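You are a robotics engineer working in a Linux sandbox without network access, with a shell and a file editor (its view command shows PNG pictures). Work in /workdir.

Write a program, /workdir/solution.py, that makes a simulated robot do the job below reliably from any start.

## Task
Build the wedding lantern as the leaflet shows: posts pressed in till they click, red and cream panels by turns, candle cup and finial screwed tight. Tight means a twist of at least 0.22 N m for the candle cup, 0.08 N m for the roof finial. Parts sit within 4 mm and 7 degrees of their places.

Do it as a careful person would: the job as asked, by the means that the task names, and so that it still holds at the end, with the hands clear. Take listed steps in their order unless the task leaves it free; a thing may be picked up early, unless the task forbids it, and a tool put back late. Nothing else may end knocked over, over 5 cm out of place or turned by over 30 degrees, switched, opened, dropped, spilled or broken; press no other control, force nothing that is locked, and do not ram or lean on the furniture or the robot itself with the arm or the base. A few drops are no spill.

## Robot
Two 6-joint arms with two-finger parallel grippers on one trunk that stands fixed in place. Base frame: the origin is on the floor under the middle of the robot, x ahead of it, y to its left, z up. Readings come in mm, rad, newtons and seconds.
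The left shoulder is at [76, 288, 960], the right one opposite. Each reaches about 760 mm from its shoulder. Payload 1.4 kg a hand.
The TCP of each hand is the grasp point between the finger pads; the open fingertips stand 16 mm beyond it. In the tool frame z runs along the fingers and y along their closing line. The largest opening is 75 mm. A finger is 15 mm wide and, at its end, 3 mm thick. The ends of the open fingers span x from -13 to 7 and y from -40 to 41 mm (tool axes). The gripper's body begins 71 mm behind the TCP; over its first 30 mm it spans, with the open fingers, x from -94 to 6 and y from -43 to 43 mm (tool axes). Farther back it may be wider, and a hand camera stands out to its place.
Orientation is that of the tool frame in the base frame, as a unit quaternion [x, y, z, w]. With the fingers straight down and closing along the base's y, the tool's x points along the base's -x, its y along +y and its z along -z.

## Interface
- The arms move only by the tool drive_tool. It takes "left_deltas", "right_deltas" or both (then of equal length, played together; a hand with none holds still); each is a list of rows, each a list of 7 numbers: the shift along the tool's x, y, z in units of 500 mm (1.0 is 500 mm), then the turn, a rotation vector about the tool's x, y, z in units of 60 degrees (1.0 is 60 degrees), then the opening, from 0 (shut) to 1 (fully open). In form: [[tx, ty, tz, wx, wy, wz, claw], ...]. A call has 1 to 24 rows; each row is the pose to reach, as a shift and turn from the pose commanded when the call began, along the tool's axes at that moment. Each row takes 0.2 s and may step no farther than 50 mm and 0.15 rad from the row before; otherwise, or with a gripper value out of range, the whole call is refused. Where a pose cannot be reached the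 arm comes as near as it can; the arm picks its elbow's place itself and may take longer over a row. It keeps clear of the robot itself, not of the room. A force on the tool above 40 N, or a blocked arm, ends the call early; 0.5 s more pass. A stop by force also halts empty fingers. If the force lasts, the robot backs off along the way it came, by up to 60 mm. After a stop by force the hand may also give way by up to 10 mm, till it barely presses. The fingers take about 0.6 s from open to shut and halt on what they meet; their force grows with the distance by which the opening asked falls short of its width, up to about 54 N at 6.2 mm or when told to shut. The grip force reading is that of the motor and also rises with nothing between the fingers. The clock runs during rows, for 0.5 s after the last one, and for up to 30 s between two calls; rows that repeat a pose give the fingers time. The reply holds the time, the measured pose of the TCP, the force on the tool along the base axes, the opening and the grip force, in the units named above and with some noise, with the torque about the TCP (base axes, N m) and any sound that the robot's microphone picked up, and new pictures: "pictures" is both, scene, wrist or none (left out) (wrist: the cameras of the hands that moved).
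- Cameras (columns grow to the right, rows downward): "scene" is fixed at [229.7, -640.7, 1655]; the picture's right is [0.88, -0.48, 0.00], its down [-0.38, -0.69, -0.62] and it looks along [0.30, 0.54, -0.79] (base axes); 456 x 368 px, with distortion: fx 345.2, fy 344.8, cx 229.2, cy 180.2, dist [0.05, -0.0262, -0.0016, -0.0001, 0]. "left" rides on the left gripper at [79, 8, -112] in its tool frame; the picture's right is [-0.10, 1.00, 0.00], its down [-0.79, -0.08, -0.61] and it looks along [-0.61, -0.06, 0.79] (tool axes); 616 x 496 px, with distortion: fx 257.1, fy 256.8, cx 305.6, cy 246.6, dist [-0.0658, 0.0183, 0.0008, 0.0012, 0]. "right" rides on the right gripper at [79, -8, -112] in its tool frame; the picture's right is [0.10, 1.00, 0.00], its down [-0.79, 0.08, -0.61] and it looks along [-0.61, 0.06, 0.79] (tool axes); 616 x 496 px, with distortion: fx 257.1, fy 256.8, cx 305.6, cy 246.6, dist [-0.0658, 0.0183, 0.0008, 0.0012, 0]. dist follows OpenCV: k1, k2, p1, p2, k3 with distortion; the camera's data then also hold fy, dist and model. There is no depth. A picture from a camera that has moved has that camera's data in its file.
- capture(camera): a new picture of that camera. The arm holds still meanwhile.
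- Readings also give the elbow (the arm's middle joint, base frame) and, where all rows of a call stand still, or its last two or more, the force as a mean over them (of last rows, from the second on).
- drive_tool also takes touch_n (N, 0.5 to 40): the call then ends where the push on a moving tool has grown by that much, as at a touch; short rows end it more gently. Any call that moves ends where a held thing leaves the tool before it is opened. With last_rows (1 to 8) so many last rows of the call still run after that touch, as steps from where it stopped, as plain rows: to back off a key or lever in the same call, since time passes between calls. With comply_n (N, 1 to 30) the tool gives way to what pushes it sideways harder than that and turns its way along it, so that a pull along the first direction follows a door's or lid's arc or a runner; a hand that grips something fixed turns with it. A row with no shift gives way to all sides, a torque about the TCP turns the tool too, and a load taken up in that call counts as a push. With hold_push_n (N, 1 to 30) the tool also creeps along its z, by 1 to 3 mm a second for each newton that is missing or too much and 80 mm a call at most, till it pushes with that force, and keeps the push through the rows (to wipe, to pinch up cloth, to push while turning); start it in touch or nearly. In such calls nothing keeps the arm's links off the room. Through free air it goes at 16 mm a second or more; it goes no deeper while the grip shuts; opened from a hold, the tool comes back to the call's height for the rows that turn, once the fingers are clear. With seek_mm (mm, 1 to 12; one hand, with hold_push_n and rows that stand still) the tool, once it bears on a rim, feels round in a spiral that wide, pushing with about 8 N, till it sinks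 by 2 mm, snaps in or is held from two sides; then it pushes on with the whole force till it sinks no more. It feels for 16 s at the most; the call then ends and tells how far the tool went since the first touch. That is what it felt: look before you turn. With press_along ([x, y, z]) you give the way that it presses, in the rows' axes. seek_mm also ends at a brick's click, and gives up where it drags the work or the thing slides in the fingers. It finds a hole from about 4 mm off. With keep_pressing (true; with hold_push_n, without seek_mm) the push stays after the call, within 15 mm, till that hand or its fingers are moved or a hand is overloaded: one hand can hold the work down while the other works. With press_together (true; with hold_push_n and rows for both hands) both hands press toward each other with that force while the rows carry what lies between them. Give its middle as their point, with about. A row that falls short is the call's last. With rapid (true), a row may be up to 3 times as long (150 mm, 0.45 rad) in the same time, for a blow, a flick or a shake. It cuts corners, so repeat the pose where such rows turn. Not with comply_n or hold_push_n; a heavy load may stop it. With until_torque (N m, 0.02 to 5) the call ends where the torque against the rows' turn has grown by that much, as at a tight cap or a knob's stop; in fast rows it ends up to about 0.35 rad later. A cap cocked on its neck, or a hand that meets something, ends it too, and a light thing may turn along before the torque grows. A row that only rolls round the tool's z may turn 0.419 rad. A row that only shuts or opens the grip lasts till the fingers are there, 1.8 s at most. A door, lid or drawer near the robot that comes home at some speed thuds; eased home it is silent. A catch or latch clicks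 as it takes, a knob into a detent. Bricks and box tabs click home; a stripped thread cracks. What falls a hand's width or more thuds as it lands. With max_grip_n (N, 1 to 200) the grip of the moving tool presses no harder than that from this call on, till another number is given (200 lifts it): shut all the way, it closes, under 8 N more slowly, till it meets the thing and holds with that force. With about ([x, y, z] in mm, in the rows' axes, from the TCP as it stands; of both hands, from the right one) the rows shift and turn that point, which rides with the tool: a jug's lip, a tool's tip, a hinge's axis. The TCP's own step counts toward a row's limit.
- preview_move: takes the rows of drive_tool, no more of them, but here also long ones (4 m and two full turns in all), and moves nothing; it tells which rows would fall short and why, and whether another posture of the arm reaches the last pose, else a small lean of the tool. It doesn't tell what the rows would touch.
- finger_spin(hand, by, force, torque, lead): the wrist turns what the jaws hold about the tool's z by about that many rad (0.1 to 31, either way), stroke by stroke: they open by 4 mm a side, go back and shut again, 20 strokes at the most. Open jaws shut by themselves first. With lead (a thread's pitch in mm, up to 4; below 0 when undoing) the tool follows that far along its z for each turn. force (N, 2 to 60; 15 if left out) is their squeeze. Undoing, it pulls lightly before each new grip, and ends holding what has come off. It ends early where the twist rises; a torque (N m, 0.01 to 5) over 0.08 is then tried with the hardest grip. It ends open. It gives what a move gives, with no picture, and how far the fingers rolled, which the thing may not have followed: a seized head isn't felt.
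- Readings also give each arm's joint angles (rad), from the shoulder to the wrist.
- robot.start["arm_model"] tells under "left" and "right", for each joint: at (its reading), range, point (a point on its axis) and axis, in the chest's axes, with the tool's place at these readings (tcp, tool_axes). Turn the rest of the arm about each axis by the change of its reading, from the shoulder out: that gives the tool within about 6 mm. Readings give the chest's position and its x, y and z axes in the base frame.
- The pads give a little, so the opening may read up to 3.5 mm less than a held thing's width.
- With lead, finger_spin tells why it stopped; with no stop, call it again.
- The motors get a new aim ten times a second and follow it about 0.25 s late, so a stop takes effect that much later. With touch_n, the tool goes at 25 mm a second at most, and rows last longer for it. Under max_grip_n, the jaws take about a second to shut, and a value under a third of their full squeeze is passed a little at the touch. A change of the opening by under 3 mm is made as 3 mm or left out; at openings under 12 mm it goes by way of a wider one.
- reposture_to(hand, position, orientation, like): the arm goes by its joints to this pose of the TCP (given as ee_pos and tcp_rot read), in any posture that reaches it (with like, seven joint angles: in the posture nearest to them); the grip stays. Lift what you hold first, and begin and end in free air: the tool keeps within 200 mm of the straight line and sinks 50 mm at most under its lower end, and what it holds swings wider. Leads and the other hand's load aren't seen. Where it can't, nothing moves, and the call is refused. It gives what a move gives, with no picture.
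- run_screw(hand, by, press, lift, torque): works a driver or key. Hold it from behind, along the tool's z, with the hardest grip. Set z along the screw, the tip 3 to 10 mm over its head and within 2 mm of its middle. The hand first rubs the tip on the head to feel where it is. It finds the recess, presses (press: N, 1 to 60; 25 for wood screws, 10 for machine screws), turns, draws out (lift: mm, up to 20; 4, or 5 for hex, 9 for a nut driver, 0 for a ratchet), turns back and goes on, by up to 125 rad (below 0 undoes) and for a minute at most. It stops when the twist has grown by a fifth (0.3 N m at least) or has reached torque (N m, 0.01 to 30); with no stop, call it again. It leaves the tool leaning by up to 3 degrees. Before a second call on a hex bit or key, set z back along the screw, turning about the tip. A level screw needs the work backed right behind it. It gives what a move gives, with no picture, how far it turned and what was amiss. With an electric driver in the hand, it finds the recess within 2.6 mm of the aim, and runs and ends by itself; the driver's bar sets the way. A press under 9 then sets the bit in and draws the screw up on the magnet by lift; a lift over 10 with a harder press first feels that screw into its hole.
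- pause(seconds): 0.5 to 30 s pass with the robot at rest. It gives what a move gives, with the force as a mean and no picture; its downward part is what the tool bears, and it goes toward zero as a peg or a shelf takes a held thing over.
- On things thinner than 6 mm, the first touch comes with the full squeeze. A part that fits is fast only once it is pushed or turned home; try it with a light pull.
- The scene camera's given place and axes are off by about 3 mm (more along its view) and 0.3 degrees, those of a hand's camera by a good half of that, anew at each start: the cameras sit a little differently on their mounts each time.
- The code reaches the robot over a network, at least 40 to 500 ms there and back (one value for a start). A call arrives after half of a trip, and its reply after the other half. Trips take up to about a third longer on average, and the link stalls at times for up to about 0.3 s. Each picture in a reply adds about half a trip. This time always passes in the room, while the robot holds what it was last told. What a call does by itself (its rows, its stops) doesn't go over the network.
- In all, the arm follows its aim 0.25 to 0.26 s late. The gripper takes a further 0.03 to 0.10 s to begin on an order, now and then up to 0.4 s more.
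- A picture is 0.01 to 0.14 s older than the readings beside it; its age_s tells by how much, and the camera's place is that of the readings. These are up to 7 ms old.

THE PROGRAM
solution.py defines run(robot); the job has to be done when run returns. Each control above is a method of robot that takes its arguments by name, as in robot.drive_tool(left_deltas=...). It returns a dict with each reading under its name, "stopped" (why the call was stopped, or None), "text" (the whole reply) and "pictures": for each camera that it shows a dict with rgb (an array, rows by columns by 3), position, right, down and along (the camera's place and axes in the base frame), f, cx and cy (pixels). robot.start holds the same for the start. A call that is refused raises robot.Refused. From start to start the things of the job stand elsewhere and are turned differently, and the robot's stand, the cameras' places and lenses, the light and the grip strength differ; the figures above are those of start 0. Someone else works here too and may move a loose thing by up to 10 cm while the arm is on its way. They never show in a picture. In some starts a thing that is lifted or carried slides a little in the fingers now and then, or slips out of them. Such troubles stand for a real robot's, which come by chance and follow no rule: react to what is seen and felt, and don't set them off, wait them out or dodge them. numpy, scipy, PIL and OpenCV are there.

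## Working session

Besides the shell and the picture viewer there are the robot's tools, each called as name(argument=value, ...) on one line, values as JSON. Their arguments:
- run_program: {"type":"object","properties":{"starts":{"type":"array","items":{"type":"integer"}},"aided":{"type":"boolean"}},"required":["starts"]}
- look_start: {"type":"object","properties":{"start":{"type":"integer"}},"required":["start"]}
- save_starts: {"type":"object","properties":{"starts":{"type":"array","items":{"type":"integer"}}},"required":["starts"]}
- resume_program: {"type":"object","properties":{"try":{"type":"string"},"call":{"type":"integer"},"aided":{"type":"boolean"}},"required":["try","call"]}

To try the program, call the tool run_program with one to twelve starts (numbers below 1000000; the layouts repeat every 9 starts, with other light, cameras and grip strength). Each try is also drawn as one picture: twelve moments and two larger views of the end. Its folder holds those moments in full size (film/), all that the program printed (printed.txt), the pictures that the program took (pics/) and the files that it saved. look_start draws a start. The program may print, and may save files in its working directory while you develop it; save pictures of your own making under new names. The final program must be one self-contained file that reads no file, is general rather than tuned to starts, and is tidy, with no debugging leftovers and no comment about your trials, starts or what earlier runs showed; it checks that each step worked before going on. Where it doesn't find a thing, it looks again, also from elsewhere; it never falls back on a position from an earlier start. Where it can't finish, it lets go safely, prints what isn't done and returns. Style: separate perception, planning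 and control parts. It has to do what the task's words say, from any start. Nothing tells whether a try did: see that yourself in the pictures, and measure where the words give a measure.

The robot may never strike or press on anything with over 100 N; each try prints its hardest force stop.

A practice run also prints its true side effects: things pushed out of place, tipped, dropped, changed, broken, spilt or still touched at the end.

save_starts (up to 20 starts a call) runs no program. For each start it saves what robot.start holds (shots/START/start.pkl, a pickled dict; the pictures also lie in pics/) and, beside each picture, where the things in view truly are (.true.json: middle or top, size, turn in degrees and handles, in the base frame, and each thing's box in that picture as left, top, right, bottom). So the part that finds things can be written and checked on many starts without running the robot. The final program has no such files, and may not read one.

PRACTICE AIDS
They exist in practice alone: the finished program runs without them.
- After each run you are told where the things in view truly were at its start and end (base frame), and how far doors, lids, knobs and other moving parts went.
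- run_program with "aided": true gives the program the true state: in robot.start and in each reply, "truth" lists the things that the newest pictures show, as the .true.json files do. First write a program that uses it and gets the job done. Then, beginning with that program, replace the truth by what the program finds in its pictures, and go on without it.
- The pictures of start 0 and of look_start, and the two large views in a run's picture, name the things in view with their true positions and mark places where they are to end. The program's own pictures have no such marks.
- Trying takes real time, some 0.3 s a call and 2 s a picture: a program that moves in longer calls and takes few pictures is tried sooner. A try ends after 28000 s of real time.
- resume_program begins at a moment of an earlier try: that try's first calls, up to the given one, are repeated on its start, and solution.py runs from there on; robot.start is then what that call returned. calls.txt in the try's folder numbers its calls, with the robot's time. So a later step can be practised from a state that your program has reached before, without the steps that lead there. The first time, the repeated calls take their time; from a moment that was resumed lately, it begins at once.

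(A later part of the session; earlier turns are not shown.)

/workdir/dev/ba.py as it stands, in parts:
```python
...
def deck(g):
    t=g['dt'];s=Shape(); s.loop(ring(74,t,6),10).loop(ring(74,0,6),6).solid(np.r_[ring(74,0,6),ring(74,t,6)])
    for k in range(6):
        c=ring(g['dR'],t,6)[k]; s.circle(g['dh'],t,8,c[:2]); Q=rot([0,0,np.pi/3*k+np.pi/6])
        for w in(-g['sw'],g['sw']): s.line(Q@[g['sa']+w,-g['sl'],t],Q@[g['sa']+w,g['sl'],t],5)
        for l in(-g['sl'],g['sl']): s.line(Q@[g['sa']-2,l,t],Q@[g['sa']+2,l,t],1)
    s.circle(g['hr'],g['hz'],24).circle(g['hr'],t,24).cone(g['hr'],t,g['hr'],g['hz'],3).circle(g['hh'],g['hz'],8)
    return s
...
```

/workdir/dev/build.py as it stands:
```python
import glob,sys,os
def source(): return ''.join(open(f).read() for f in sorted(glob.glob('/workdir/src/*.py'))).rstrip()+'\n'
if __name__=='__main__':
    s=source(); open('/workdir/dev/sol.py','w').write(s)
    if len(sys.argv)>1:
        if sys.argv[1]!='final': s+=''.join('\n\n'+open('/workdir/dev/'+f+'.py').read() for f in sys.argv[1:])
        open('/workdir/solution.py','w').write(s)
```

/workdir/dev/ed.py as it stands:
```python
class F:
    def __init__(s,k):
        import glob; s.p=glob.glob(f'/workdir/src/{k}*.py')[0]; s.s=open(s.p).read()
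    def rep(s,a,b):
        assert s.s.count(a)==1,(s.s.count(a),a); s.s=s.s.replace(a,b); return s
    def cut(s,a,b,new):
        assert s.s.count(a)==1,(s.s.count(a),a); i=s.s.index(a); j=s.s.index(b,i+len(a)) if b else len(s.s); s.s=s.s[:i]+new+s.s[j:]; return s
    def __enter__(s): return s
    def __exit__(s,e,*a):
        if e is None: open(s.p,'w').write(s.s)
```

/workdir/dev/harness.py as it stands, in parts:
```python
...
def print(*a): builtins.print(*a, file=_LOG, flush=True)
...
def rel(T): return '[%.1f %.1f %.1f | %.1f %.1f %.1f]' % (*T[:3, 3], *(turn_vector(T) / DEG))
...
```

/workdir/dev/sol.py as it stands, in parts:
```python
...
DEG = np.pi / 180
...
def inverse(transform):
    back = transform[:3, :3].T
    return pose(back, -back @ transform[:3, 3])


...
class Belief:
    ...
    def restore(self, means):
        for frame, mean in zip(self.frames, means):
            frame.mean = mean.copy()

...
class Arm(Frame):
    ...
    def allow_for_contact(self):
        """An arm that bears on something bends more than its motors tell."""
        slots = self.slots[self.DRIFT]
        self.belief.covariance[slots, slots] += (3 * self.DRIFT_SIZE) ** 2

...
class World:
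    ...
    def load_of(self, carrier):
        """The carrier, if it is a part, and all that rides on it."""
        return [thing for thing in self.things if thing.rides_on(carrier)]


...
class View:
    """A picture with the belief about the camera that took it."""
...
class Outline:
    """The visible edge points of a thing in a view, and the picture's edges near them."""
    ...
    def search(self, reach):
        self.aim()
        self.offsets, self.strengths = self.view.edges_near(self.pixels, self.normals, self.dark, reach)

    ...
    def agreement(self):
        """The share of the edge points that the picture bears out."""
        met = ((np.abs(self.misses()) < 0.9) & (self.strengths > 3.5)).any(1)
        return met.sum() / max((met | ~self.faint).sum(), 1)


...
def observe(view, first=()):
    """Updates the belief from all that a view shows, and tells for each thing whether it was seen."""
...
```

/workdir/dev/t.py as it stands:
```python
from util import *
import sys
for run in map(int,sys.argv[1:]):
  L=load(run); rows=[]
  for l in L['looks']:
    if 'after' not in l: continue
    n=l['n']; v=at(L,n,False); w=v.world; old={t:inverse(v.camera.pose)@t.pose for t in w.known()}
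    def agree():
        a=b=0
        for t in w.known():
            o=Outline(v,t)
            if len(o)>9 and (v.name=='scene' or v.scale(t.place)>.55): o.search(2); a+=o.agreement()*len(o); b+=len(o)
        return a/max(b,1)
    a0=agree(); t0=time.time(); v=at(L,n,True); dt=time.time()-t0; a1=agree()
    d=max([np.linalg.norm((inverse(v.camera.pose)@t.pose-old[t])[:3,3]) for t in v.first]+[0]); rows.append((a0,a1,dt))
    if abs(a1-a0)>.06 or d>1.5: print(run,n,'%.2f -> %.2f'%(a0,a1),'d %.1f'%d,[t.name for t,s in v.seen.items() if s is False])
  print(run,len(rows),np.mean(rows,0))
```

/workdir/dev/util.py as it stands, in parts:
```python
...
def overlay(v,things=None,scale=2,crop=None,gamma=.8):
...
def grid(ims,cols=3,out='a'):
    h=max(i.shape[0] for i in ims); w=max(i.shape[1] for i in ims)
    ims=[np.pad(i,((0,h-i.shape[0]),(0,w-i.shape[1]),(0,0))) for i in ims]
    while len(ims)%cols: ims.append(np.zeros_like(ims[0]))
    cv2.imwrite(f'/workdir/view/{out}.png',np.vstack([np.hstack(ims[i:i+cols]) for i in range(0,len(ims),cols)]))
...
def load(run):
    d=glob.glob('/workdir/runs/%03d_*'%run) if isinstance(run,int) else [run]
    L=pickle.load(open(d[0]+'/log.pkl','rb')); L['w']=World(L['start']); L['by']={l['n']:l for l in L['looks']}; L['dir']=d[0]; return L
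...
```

```bash
cd /workdir/dev; python3 - <<'E'
from ed import F
with F('d') as f:
    f.rep('''    root = np.linalg.cholesky(link @ first.belief.covariance @ link.T + 1e-12 * np.eye(6))
''','''    variances, root = np.linalg.eigh(link @ first.belief.covariance @ link.T)
    root *= np.sqrt(np.abs(variances))
''')
E
python3 build.py; python3 t.py 8 6; cat > t2.py <<'E'
from util import *
L=load(20); ims=[]
for n in (509,511,513,515,517,519,679):
  for infl in (0,1):
    l=L['by'][n]; w=L['w']; restore(w,l['snap']); w.belief.covariance=w.belief.covariance.astype(float); v=View(w,l['name'],l['pic']); a=w.arms['right']
    if infl: a.allow_for_contact()
    p0=inverse(w.deck.pose)@a.pose; m0=a.mean.copy(); seen=observe(v,[w.deck]); ag=[]
    for t in w.load_of(w.deck):
        o=Outline(v,t)
        if len(o)>9: o.search(2); ag.append(o.agreement())
    print(n,infl,np.array(ag),rel(inverse(p0)@inverse(w.deck.pose)@a.pose),(a.mean-m0)[12:18]/DEG,a.angles/DEG if not infl else '')
    if n in(511,679): ims.append(overlay(v,scale=1.5)[250:744,250:800])
grid(ims,4)
E
python3 t2.py
```

```text
8 33 0.82 -> 0.86 d 1.7 []
8 36 0.58 -> 0.85 d 1.3 []
8 38 0.40 -> 0.53 d 1.0 ['rack', 'post 1', 'post 2', 'finial']
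8 40 0.44 -> 0.86 d 1.5 []
8 80 0.60 -> 0.84 d 0.9 []
8 84 0.70 -> 0.90 d 0.1 []
8 86 0.68 -> 0.57 d 2.7 ['deck']
8 25 [0.83 0.88 0.21]
6 38 0.79 -> 0.85 d 1.1 []
6 8 [0.84 0.86 0.28]
509 0 [0.94 0.86 0.85 0.93 0.92 0.65 0.83 0.66] [-1.2 2.4 0.1 | -0.3 -0.3 0.4] [ 0.    0.06 -0.12 -0.36  0.22  0.01] [ 48.88  56.41  40.3   73.61 134.11  80.88]
509 1 [0.95 0.86 0.85 0.93 0.9  0.67 0.84 0.64] [-1.1 2.4 0.1 | -0.3 -0.4 0.3] [ 0.01  0.16 -0.3  -0.36  0.29  0.  ] 
511 0 [0.85 0.8  0.5  0.85 0.81 0.86 0.6  0.86 0.28] [8.6 -0.7 -3.5 | 0.1 0.6 -0.7] [ 0.08 -0.    0.35  0.73 -0.44  0.41] [ 39.6   63.2   27.77  71.24 132.13  68.39]
511 1 [0.86 0.82 0.72 1.   0.84 0.9  0.63 0.68 0.4 ] [8.2 -0.9 -3.9 | 0.3 0.5 -0.3] [ 0.42 -0.18  0.69  0.79 -0.22  1.11] 
513 0 [0.87 0.87 0.54 0.94 0.73 0.86 0.59 0.86 0.31] [2.6 1.0 -2.2 | -0.2 0.1 -0.2] [ 0.21 -0.08  0.02  0.09 -0.11  0.07] [ 39.25  63.35  28.34  69.8  132.33  67.88]
513 1 [0.93 0.88 0.59 0.97 0.77 0.92 0.83 0.78 0.45] [2.7 0.9 -3.0 | -0.2 -0.1 -0.0] [ 0.43 -0.4   0.7  -0.22  0.13  0.32] 
515 0 [0.9  0.91 0.56 1.   0.8  0.92 0.68 0.85 0.24] [0.7 0.1 0.6 | -0.0 -0.1 -0.1] [ 0.01  0.05  0.1  -0.17  0.04 -0.11] [ 38.81  63.61  28.56  69.49 132.29  67.4 ]
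515 1 [0.85 0.93 0.64 1.   0.8  0.92 0.83 0.82 0.33] [0.7 -0.0 0.5 | -0.0 -0.1 -0.1] [ 0.04 -0.34  0.91 -0.64  0.1  -0.15] 
517 0 [0.88 0.73 0.92 0.73 0.84 0.38 0.63 0.82] [-5.0 0.6 2.7 | 0.0 -0.6 0.4] [-0.2   0.15 -0.25 -0.54  0.47 -0.33] [ 38.36  53.55  47.97  58.06 131.74  66.94]
517 1 [0.86 0.9  0.82 0.8  0.84 0.72 0.67 0.4 ] [-5.2 0.5 3.8 | 0.0 -0.5 0.3] [-0.51  0.31 -0.54 -0.46  0.34 -0.56] 
519 0 [0.92 0.72 0.67 1.   0.77 0.79 0.59 0.79 0.64] [-1.2 -0.5 0.3 | 0.0 0.1 -0.0] [-0.06 -0.06 -0.04  0.02 -0.1  -0.18] [ 38.41  52.99  48.68  60.24 130.81  66.51]
519 1 [0.94 0.81 0.64 1.   0.78 0.88 0.8  0.75 0.41] [-1.6 -0.4 0.6 | 0.0 0.2 -0.1] [-0.24  0.11 -0.42  0.25 -0.27 -0.27] 
679 0 [0.78 0.94 0.86 0.51 0.88 0.55 0.64 0.57 0.56 0.34 0.36 0.84] [-1.5 3.2 2.9 | -0.6 0.0 -0.2] [ 0.04  0.02  0.19  0.2  -0.11 -0.12] [ 16.03  57.85  36.63  64.41  53.18 -64.45]
679 1 [0.84 0.88 0.93 0.72 0.81 0.55 0.58 0.71 0.56 0.24 0.32 0.92] [-1.6 3.5 2.9 | -0.6 -0.0 -0.2] [ 0.21 -0.19  0.61 -0.06 -0.17 -0.13] 
```

View /workdir/view/a.png

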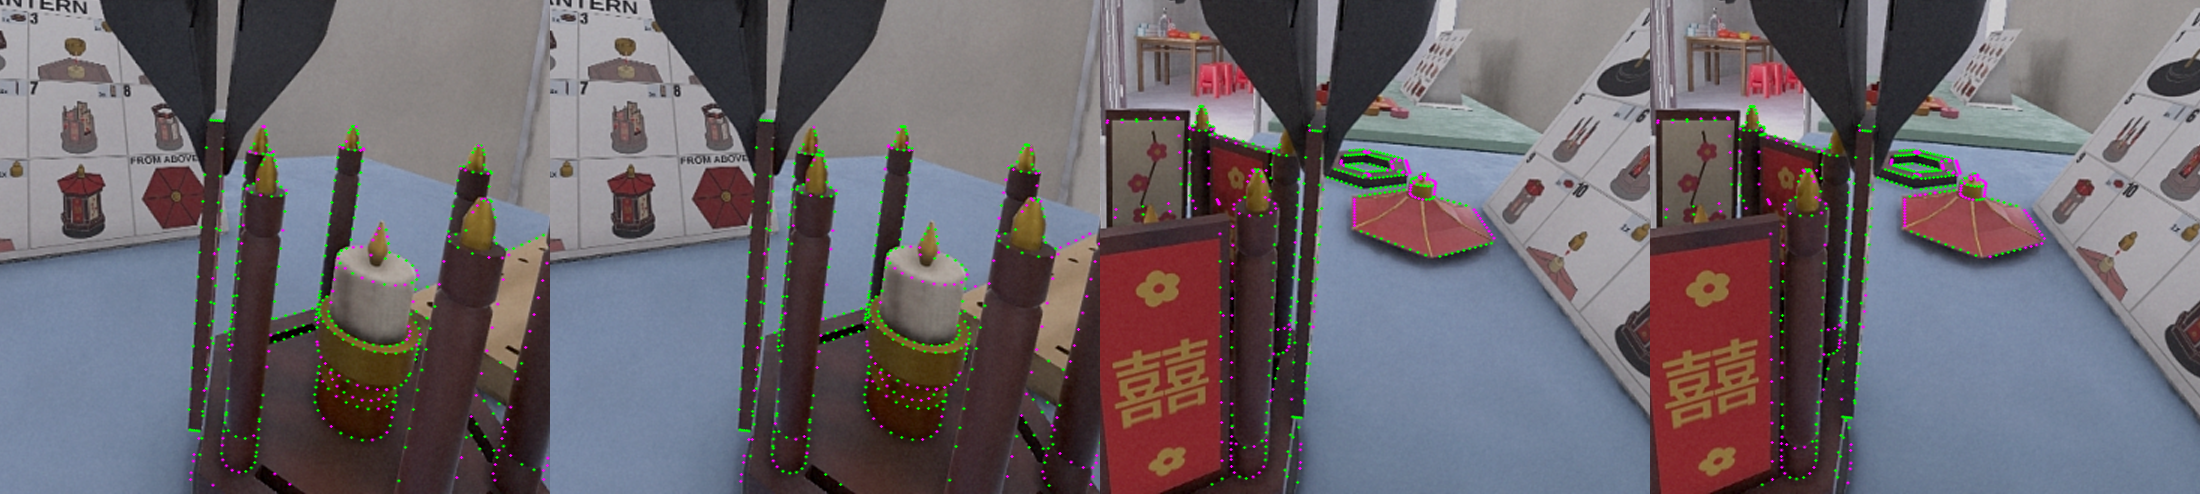

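```bash
cd /workdir; ls; ls dev runs; wc -l src/*; cat src/a_geometry.py src/b_shapes.py
```

```text
dev
pics
runs
shots
solution.py
src
src_bak1
src_bak2
start0
view
dev:
ba.pkl
ba.py
base.py
boxfit.py
build.py
cams3.pkl
dv.py
e1.py
e2.py
e3.py
ed.py
edge.py
geo.py
harness.py
ik.py
kin.py
masks.pkl
sheet.py
show.py
sol.py
sol_old.py
t.py
t2.py
t3.py
t3b.py
t4.py
t5.py
t6.py
t7.py
t8.py
util.py
x.py

runs:
002_start0
003_start0
004_start0
005_start0
006_start0
007_start0
008_start0
009_start0
010_start0
011_start0
012_start0
013_start0
014_start0
015_start0
016_start0
017_start0
018_start0
019_start0
020_start0
  185 src/a_geometry.py
  237 src/b_shapes.py
  294 src/c_belief.py
  387 src/d_vision.py
  295 src/e_planning.py
  149 src/f_control.py
  220 src/g_job.py
 1767 total
"""Builds the wedding lantern: deck, candle cup, candle, posts, panels, crown, roof and finial.

The readings of the arms are off by degrees, so one Kalman filter holds the errors of the
arms and cameras together with the poses of all parts, and every picture refines it by fitting
the parts' edges. Units are mm, rad and N. Poses are 4 x 4 matrices; twists are (turn, shift).
"""
import contextlib
import dataclasses
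import functools
import itertools
import math

import cv2
import numpy as np
from scipy.linalg import block_diag
from scipy.sparse.csgraph import dijkstra
from scipy.spatial import ConvexHull
from scipy.spatial.transform import Rotation

# ======================================================================================
# Geometry
# ======================================================================================

DEG = np.pi / 180
X, Y, Z = np.eye(3)


def turn(vector):
    """The rotation matrix of a rotation vector."""
    return cv2.Rodrigues(np.asarray(vector, float))[0]


def turn_vector(matrix):
    return Rotation.from_matrix(matrix[:3, :3]).as_rotvec()


def pose(rotation=np.eye(3), place=(0, 0, 0)):
    result = np.eye(4)
    result[:3, :3], result[:3, 3] = rotation, place
    return result


def level(x=0.0, y=0.0, z=0.0, yaw=0.0):
    """An upright pose."""
    return pose(turn(Z * yaw), (x, y, z))


def shifted(start, shift):
    return pose(start[:3, :3], start[:3, 3] + shift)


def inverse(transform):
    back = transform[:3, :3].T
    return pose(back, -back @ transform[:3, 3])


def apply(transform, points):
    return np.asarray(points, float) @ transform[:3, :3].T + transform[:3, 3]


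def adjoint(transform):
    """Carries a twist from the axes of a pose to those of its parent."""
    rotation = transform[:3, :3]
    result = np.zeros((6, 6))
    result[:3, :3] = result[3:, 3:] = rotation
    result[3:, :3] = np.cross(transform[:3, 3], rotation.T).T
    return result


def between(first, second, share):
    """The pose at a share of the straight way from one pose to another."""
    rotation = turn(turn_vector(first)) @ turn(turn_vector(inverse(first) @ second) * share)
    return pose(rotation, first[:3, 3] + (second - first)[:3, 3] * share)


def unit(vectors):
    return vectors / np.maximum(np.linalg.norm(vectors, axis=-1, keepdims=True), 1e-12)


def wrap(angle, period=2 * np.pi):
    return (angle + period / 2) % period - period / 2


def yaw_of(transform):
    return np.arctan2(transform[1, 0], transform[0, 0])


def tilt_of(transform):
    return np.arccos(np.clip(transform[2, 2], -1, 1))


def ring(radius, z, count=20):
    angles = np.arange(count) * 2 * np.pi / count
    return np.c_[radius * np.cos(angles), radius * np.sin(angles), np.full(count, float(z))]


def box(xs, ys, zs):
    return np.array(list(itertools.product(xs, ys, zs)), float)


# ======================================================================================
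# Arm kinematics
# ======================================================================================

SIDES = ("left", "right")
SHOULDER = {"left": np.array([60.0, 300, 960]), "right": np.array([60.0, -300, 960])}
MIRROR = {"left": -1, "right": 1}
JOINT_LOW = np.array([-2.583, -1.536, 0.45, -1.536, 0.035, -2.059])
JOINT_HIGH = np.array([3.019, 2.059, 3.054, 1.536, 3.107, 2.059])
SHOULDER_STEP, UPPER_ARM, FOREARM, WRIST_STEP = 20.0, 264.0, (245.0, 60.0), 74.0
TCP_FROM_WRIST = np.array([44.0, 0, 166.3])
TOOL_IN_FLANGE = turn(Y * np.pi / 2)
PAD = np.array([0.0, 0, 9])                             # the point of the pads that is put on a thing
FULL_OPENING = 75.0
STIFFNESS = np.array([250, 250, 250, 10, 10, 10.0])     # of the joints, N m per rad


def joint_frames(side, angles):
    """The frames of the six joints and of the tool, and the joints' axes."""
    mirror = MIRROR[side]
    chain = ((SHOULDER[side], Z * mirror, 0), (X * SHOULDER_STEP, Y, 0),
             (Z * UPPER_ARM, Y, np.pi / 2), ((FOREARM[0], 0, FOREARM[1]), Y, 0),
             (X * WRIST_STEP, -Z * mirror, np.pi / 2), ((0, 0, 0), X * mirror, 0))
    frame, frames, axes = np.eye(4), [], []
    for (step, axis, zero), angle in zip(chain, angles):
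        frame = frame @ pose(turn(axis * (angle - zero)), step)
        frames.append(frame)
        axes.append(frame[:3, :3] @ axis)
    frames.append(frame @ pose(TOOL_IN_FLANGE, TOOL_IN_FLANGE @ TCP_FROM_WRIST))
    return np.array(frames), np.array(axes)


def tool_pose(side, angles):
    return joint_frames(side, angles)[0][-1]


def joint_angles(side, tool):
    """The elbow-up joint angles for a tool pose, or None where it is too far away."""
    mirror = MIRROR[side]
    wrist = apply(tool, -TCP_FROM_WRIST) - SHOULDER[side]
    azimuth = np.arctan2(wrist[1], wrist[0])
    flange = turn(-Z * azimuth) @ tool[:3, :3] @ TOOL_IN_FLANGE.T
    dip = np.arctan2(-flange[2, 0], flange[0, 0])
    swing = np.arcsin(np.clip(flange[1, 0], -1, 1))
    rest = (turn(Y * dip) @ turn(Z * swing)).T @ flange
    out = np.hypot(wrist[0], wrist[1]) - SHOULDER_STEP - WRIST_STEP * np.cos(dip)
    up = wrist[2] + WRIST_STEP * np.sin(dip)
    forearm = np.hypot(*FOREARM)
    cosine = (out ** 2 + up ** 2 - UPPER_ARM ** 2 - forearm ** 2) / (2 * UPPER_ARM * forearm)
    if abs(cosine) > 1:
        return None
    bend = np.arccos(cosine)
    lean = np.arctan2(out, up) - np.arctan2(forearm * np.sin(bend), UPPER_ARM + forearm * cosine)
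    elbow = bend + np.arctan2(FOREARM[1], FOREARM[0])
    return np.array([mirror * azimuth, lean, elbow, dip - lean - elbow + np.pi / 2,
                     np.pi / 2 - mirror * swing, mirror * np.arctan2(rest[2, 1], rest[1, 1])])


def joint_margin(angles):
    """How far the nearest joint is from its limit."""
    if angles is None:
        return -1.0
    return min((angles - JOINT_LOW).min(), (JOINT_HIGH - angles).min())


def pushing(side, tool, force, point):
    """The command that makes the soft joints push with a force at a point while the tool stays put."""
    angles = joint_angles(side, tool)
    if angles is None:
        return tool
    frames, axes = joint_frames(side, angles)
    torques = (np.cross(point - frames[:6, :3, 3], force) * axes).sum(1) / 1000
    return tool_pose(side, np.clip(angles + torques / STIFFNESS, JOINT_LOW, JOINT_HIGH))


def hand_pose(place, heading, pitch):
    """A tool pose with a level closing line and the fingers pitched from down toward a heading."""
    return pose(turn(Z * heading) @ turn(Y * (np.pi - pitch)), place)


def bearing(side, place):
    """The direction from a shoulder to a place."""
    return np.arctan2(place[1] - SHOULDER[side][1], place[0] - SHOULDER[side][0])


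# ======================================================================================
# Shapes of the parts and of the robot
# ======================================================================================

TABLE_Z = 740.0
FOOT_TOP, STUD_TOP = 30.0, 71.0
DECK_TOP, HUB_TOP, HOLE_RING, SLOT_RING = 18.0, 33.0, 58.0, 50.23
CUP_TOP, CUP_FLOOR = 29.0, 15.0
POST_FOOT, POST_SHOULDER, POST_TOP = 12.0, 116.5, 128.0
PANEL_TOP, SLOT_DEPTH = 116.0, 13.0
CROWN_TOP = 16.0
ROOF_HUB_TOP, ROOF_STUD_TOP = 55.5, 64.0
RACK_TOP = 26.0


class Shape:
    """What a thing looks like (edges, outlines of cones, coloured spots) and the room it takes."""

    def __init__(self, period=0.0, thin=np.zeros(3)):
        self.period = period            # the turn after which it looks the same; 0 if round
        self.thin = thin                # the axes along which it is too thin for its size to tell its distance
        self.edges, self.cones, self.spots, self.solids = [], [], [], []
        self.cloud, self.middle, self.radius = np.zeros((0, 3)), np.zeros(3), 0.0

    def line(self, start, end, count, dark=False, faint=False):
        """A straight edge. Dark: its left side, seen from above, is the darker. Faint: it may not show."""
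        start, end = np.array(start, float), np.array(end, float)
        for share in np.arange(1, count + 1) / (count + 1):
            self.edges.append(np.r_[start + share * (end - start), unit(end - start), dark, faint])
        return self

    def loop(self, corners, count, **kind):
        for start, end in zip(corners, np.roll(corners, -1, 0)):
            self.line(start, end, count, **kind)
        return self

    def circle(self, radius, z, count, middle=(0, 0), dark=False, faint=False):
        for x, y, _ in ring(1, 0, count):
            self.edges.append([middle[0] + radius * x, middle[1] + radius * y, z, -y, x, 0, dark, faint])
        return self

    def cone(self, low_radius, low, high_radius, high, count):
        self.cones.append((low_radius, low, high_radius, high, count))
        sides = 12 if max(low_radius, high_radius) < 8 else 24
        return self.solid(np.r_[ring(low_radius, low, sides), ring(high_radius, high, sides)])

    def solid(self, corners):
        """A convex body, kept as its planes and as points along its ridges."""
        corners = np.array(corners, float)
        hull = ConvexHull(corners)
        self.solids.append(np.unique(np.round(hull.equations, 5), axis=0))
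        points = [corners]
        for face, (triangle, others) in enumerate(zip(hull.simplices, hull.neighbors)):
            for corner, other in enumerate(others):
                if other > face and hull.equations[face, :3] @ hull.equations[other, :3] < 0.999:
                    start, end = corners[np.delete(triangle, corner)]
                    points.append(np.linspace(start, end, int(np.linalg.norm(end - start) / 8) + 2))
        cloud = np.vstack([self.cloud] + points)
        self.cloud = cloud[np.unique(np.round(cloud / 3), axis=0, return_index=True)[1]]
        self.middle = (cloud.min(0) + cloud.max(0)) / 2
        self.radius = np.linalg.norm(cloud - self.middle, axis=1).max()
        return self

    def paint(self, colour, points):
        """Spots that show a colour from wherever the thing is seen."""
        self.spots.append((colour, np.array(points, float).reshape(-1, 3)))
        return self

    def outline(self, eye):
        """Rows of point, direction, dark and faint for the edges as seen from a place."""
        rows = list(self.edges)
        for low_radius, low, high_radius, high, count in self.cones:
            slope = (high_radius - low_radius) / (high - low)
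            cosine = (low_radius + slope * (eye[2] - low)) / max(np.hypot(eye[0], eye[1]), 1e-6)
            for sign in (-1, 1) if abs(cosine) < 1 else ():
                angle = np.arctan2(eye[1], eye[0]) + sign * np.arccos(cosine)
                outward = np.array([np.cos(angle), np.sin(angle), 0])
                start, end = outward * low_radius + Z * low, outward * high_radius + Z * high
                rows += Shape().line(start, end, count).edges
        return np.array(rows)

    def hides(self, eye, points, grown, spare):
        """Which points lie behind this shape, grown a little, by more than a spare distance."""
        lengths = np.linalg.norm(points - eye, axis=1)
        rays = (points - eye) / lengths[:, None]
        hidden = np.zeros(len(points), bool)
        near = np.linalg.norm(np.cross(rays, self.middle - eye), axis=1) < self.radius + grown
        for planes in self.solids if near.any() else ():
            slopes = rays[near] @ planes[:, :3].T
            cuts = (grown - planes[:, :3] @ eye - planes[:, 3]) / np.where(slopes, slopes, 1e-9)
            enters = np.where(slopes < 0, cuts, 0).max(1)
            leaves = np.where(slopes >= 0, cuts, np.inf).min(1)
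            hidden[near] |= (enters < leaves) & (enters < lengths[near] - spare)
        return hidden

    def distance(self, points, limit):
        """The least distance of the points from this shape, up to a limit; below 0 inside it."""
        points = points[np.linalg.norm(points - self.middle, axis=1) < self.radius + limit]
        if not len(points):
            return limit
        return min([limit] + [(points @ planes[:, :3].T + planes[:, 3]).max(1).min()
                              for planes in self.solids])


def foot_shape():
    shape = Shape().circle(68, 4, 48).circle(68, 0, 48)
    shape.solid(np.r_[ring(67.8, 0, 48), ring(67.8, 4, 48), ring(28, 12, 48)])
    shape.circle(34, FOOT_TOP, 32, faint=True).cone(23, 21, 34, FOOT_TOP, 0).cone(28, 12, 23, 21, 0)
    shape.cone(3.9, FOOT_TOP, 3.9, STUD_TOP, 8).circle(3.9, STUD_TOP, 8).circle(3.9, FOOT_TOP, 8)
    shape.paint("grey", ring(60, 5, 12)).paint("grey", ring(22, FOOT_TOP, 6))
    return shape.paint("brass", [Z * 45, Z * 60]).paint("table", ring(84, 0, 12))


def deck_shape():
    shape = Shape(np.pi / 3).loop(ring(74, DECK_TOP, 6), 10).loop(ring(74, 0, 6), 8)
    shape.solid(np.r_[ring(74, 0, 6), ring(74, DECK_TOP, 6)])
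    for index, hole in enumerate(ring(HOLE_RING, 0, 6)):
        shape.circle(4.4, DECK_TOP, 8, hole, dark=True)
        slot = apply(slot_pose(index), box((-2.8, 2.8), (-20.5, 20.5), [SLOT_DEPTH]))
        shape.line(slot[2], slot[3], 6, dark=True).line(slot[1], slot[0], 6, dark=True)
    shape.circle(16.2, HUB_TOP, 24).circle(16.2, DECK_TOP, 24).circle(4.4, HUB_TOP, 8, dark=True)
    shape.cone(16.2, DECK_TOP, 16.2, HUB_TOP, 3)
    shape.paint("dark wood", ring(58, DECK_TOP, 12)).paint("dark wood", ring(38, DECK_TOP, 6))
    return shape.paint("brass", ring(10, HUB_TOP, 6)).paint("table", ring(92, 0, 12))


def hole_pose(index):
    """Where a post sits in the deck."""
    return level(yaw=index * np.pi / 3) @ level(HOLE_RING, 0, DECK_TOP - POST_FOOT + 0.5)


def slot_pose(index):
    """Where a panel sits in the deck; its x points outward."""
    return level(yaw=(index + 0.5) * np.pi / 3) @ level(SLOT_RING, 0, DECK_TOP - SLOT_DEPTH)


def cup_shape():
    shape = Shape().circle(20, CUP_TOP, 32).circle(16.2, CUP_TOP, 32, faint=True).circle(18.7, 12, 32, faint=True)
    shape.cone(19.8, 17, 20, CUP_TOP, 4).cone(18.7, 12, 19.8, 17, 1).circle(11.7, 0, 20).cone(11.7, 0, 11.7, 12, 2)
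    shape.paint("brass", ring(15, 26, 8)).paint("brass", Z * 18)
    return shape.paint("table", ring(36, 14, 8))


def candle_shape():
    shape = Shape().circle(15.5, 0, 24).circle(15.4, 38, 24).cone(15.5, 0, 15.4, 38, 6)
    shape.cone(1.8, 38, 3.8, 45, 1).cone(3.8, 45, 0.5, 56, 3)
    shape.paint("white", np.r_[ring(9, 10, 4), ring(9, 24, 4)])
    return shape.paint("table", ring(40, 15, 8))


def finial_shape():
    shape = Shape().circle(12, 0, 24).circle(12, 15, 24, faint=True).cone(12, 0, 12, 15, 5)
    shape.cone(12, 15, 4, 20, 0).cone(4, 20, 7, 26, 0).cone(7, 26, 5.6, 30, 1).cone(5.6, 30, 0.5, 35.5, 2)
    shape.paint("brass", ring(7, 9, 6)).paint("brass", Z * 22)
    return shape.paint("table", ring(24, 6, 8))


def post_shape():
    shape = Shape(thin=X + Y).cone(1.7, 0, 3.8, 4, 2).cone(3.8, 4, 3.8, POST_FOOT, 3).circle(1.7, 0, 12)
    shape.cone(6.4, POST_FOOT, 6.4, 25, 3).cone(5.9, 25, 6.4, 46, 3).cone(6.4, 46, 6.4, POST_SHOULDER, 10)
    shape.circle(6.4, POST_FOOT, 16).circle(6.4, 27, 12, faint=True).circle(6.4, POST_SHOULDER, 12)
    shape.cone(3, POST_SHOULDER, 3, 122.5, 1).cone(3, 122.5, 1, POST_TOP, 2).circle(1, POST_TOP, 6)
    return shape.paint("dark wood", np.outer(np.linspace(25, 105, 6), Z))


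def panel_shape(colour):
    corners = box((-2.5, 2.5), (-20, 20), (0, PANEL_TOP))
    shape = Shape(np.pi, thin=X).solid(corners).loop(corners[[1, 5, 7, 3]], 5).loop(corners[[0, 4, 6, 2]], 5)
    for low in (0, 2, 4, 6):
        shape.line(corners[low], corners[low + 1], 12)
    return shape.paint(colour, box([0], (-10, 10), (35, 55, 80, 100)))


def crown_shape():
    outer, inner = ring(74, 0, 6), ring(46, 0, 6)
    shape = Shape(np.pi / 3).loop(outer, 8).loop(outer + Z * CROWN_TOP, 10)
    shape.loop(inner, 5).loop(inner + Z * CROWN_TOP, 8)
    for index, hole in enumerate(ring(HOLE_RING, 0, 6)):
        shape.circle(4.3, CROWN_TOP, 8, hole, dark=True)
        wall = np.r_[outer[[index - 1, index]], inner[[index - 1, index]]]
        shape.solid(np.r_[wall, wall + Z * CROWN_TOP])
    shape.paint("dark wood", ring(56, 12, 12)).paint("table", ring(14, 8, 5))
    return shape.paint("table", ring(92, 0, 12))


def roof_shape():
    rim, eaves, waist, neck = ring(84, 9, 6), ring(84, 12.5, 6), ring(46, 22, 6), ring(15, 40, 6)
    shape = Shape(np.pi / 3).loop(eaves, 10).solid(np.r_[rim, eaves, waist]).solid(np.r_[waist, neck])
    shape.circle(13, ROOF_HUB_TOP, 20).circle(13, 40, 20).cone(13, 40, 13, ROOF_HUB_TOP, 4)
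    shape.cone(3.3, ROOF_HUB_TOP, 3.3, ROOF_STUD_TOP, 2).circle(3.3, ROOF_STUD_TOP, 8)
    shape.solid(np.r_[ring(44, 0, 6), ring(44, 9, 6)])
    shape.paint("red", ring(62, 17, 13)).paint("red", ring(38, 26, 7))
    return shape.paint("brass", ring(5, 50, 3)).paint("table", ring(98, 4, 12))


def rack_shape():
    corners = box((-155, 155), (-60, 60), (0, RACK_TOP))
    shape = Shape(2 * np.pi).solid(corners).loop(corners[[1, 5, 7, 3]], 14).loop(corners[[0, 4, 6, 2]], 10)
    for low in (0, 2, 4, 6):
        shape.line(corners[low], corners[low + 1], 2)
    shape.paint("light wood", box(np.linspace(-148, 148, 9), (-53, 10, 54), [RACK_TOP]))
    shape.paint("table", box(np.linspace(-140, 140, 5), (-85, 85), [10]))
    shape.paint("table", box((-180, 180), (-40, 0, 40), [10]))
    for index in range(6):
        shape.paint("dark wood", apply(post_in_rack(index), [Z * 90]))
        shape.paint("red" if index < 3 else "white", apply(panel_in_rack(index), [Z * 95]))
    return shape


def post_in_rack(index):
    return level(54 * index - 135, 44, RACK_TOP - POST_FOOT)


def panel_in_rack(index):
    return level(54 * index - 135, -27, 5)


@functools.cache
def gripper_shape(width):
    """The fingers at an opening, the gripper's body and its camera, in the tool frame."""
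    shape = Shape()
    finger = np.array([[5, 0, 16], [-5, 0, 16], [5, 3, 16], [-5, 3, 16], [-20, 0, 0], [8, 8, -5],
                       [7, 0, -66], [7, 23, -60], [-42, 0, -42], [-42, 12, -42]], float)
    root = box((-44, 7), (0, 22), (-78, -60))
    for sign in (-1, 1):
        for part in (finger, root):
            shape.solid((part + Y * width / 2) * [1, sign, 1])
    shape.solid(box((-94, 6), (-44, 44), (-101, -71)))
    return shape.solid(np.r_[ring(34, -101, 12), ring(34, -190, 12)] - X * TCP_FROM_WRIST[0])


CAMERA_SHAPE = Shape().solid(box((68, 108), (-28, 28), (-142, -106))).solid(box((-10, 80), (-14, 14), (-160, -130)))
LINK_SHAPES = {1: Shape().solid(box((-42, 42), (-42, 42), (-40, UPPER_ARM + 40))),
               2: Shape().solid(box((-40, FOREARM[0] + 35), (-40, 40), (-10, FOREARM[1] + 40))),
               3: Shape().solid(box((-35, WRIST_STEP + 38), (-45, 45), (-45, 75)))}
```

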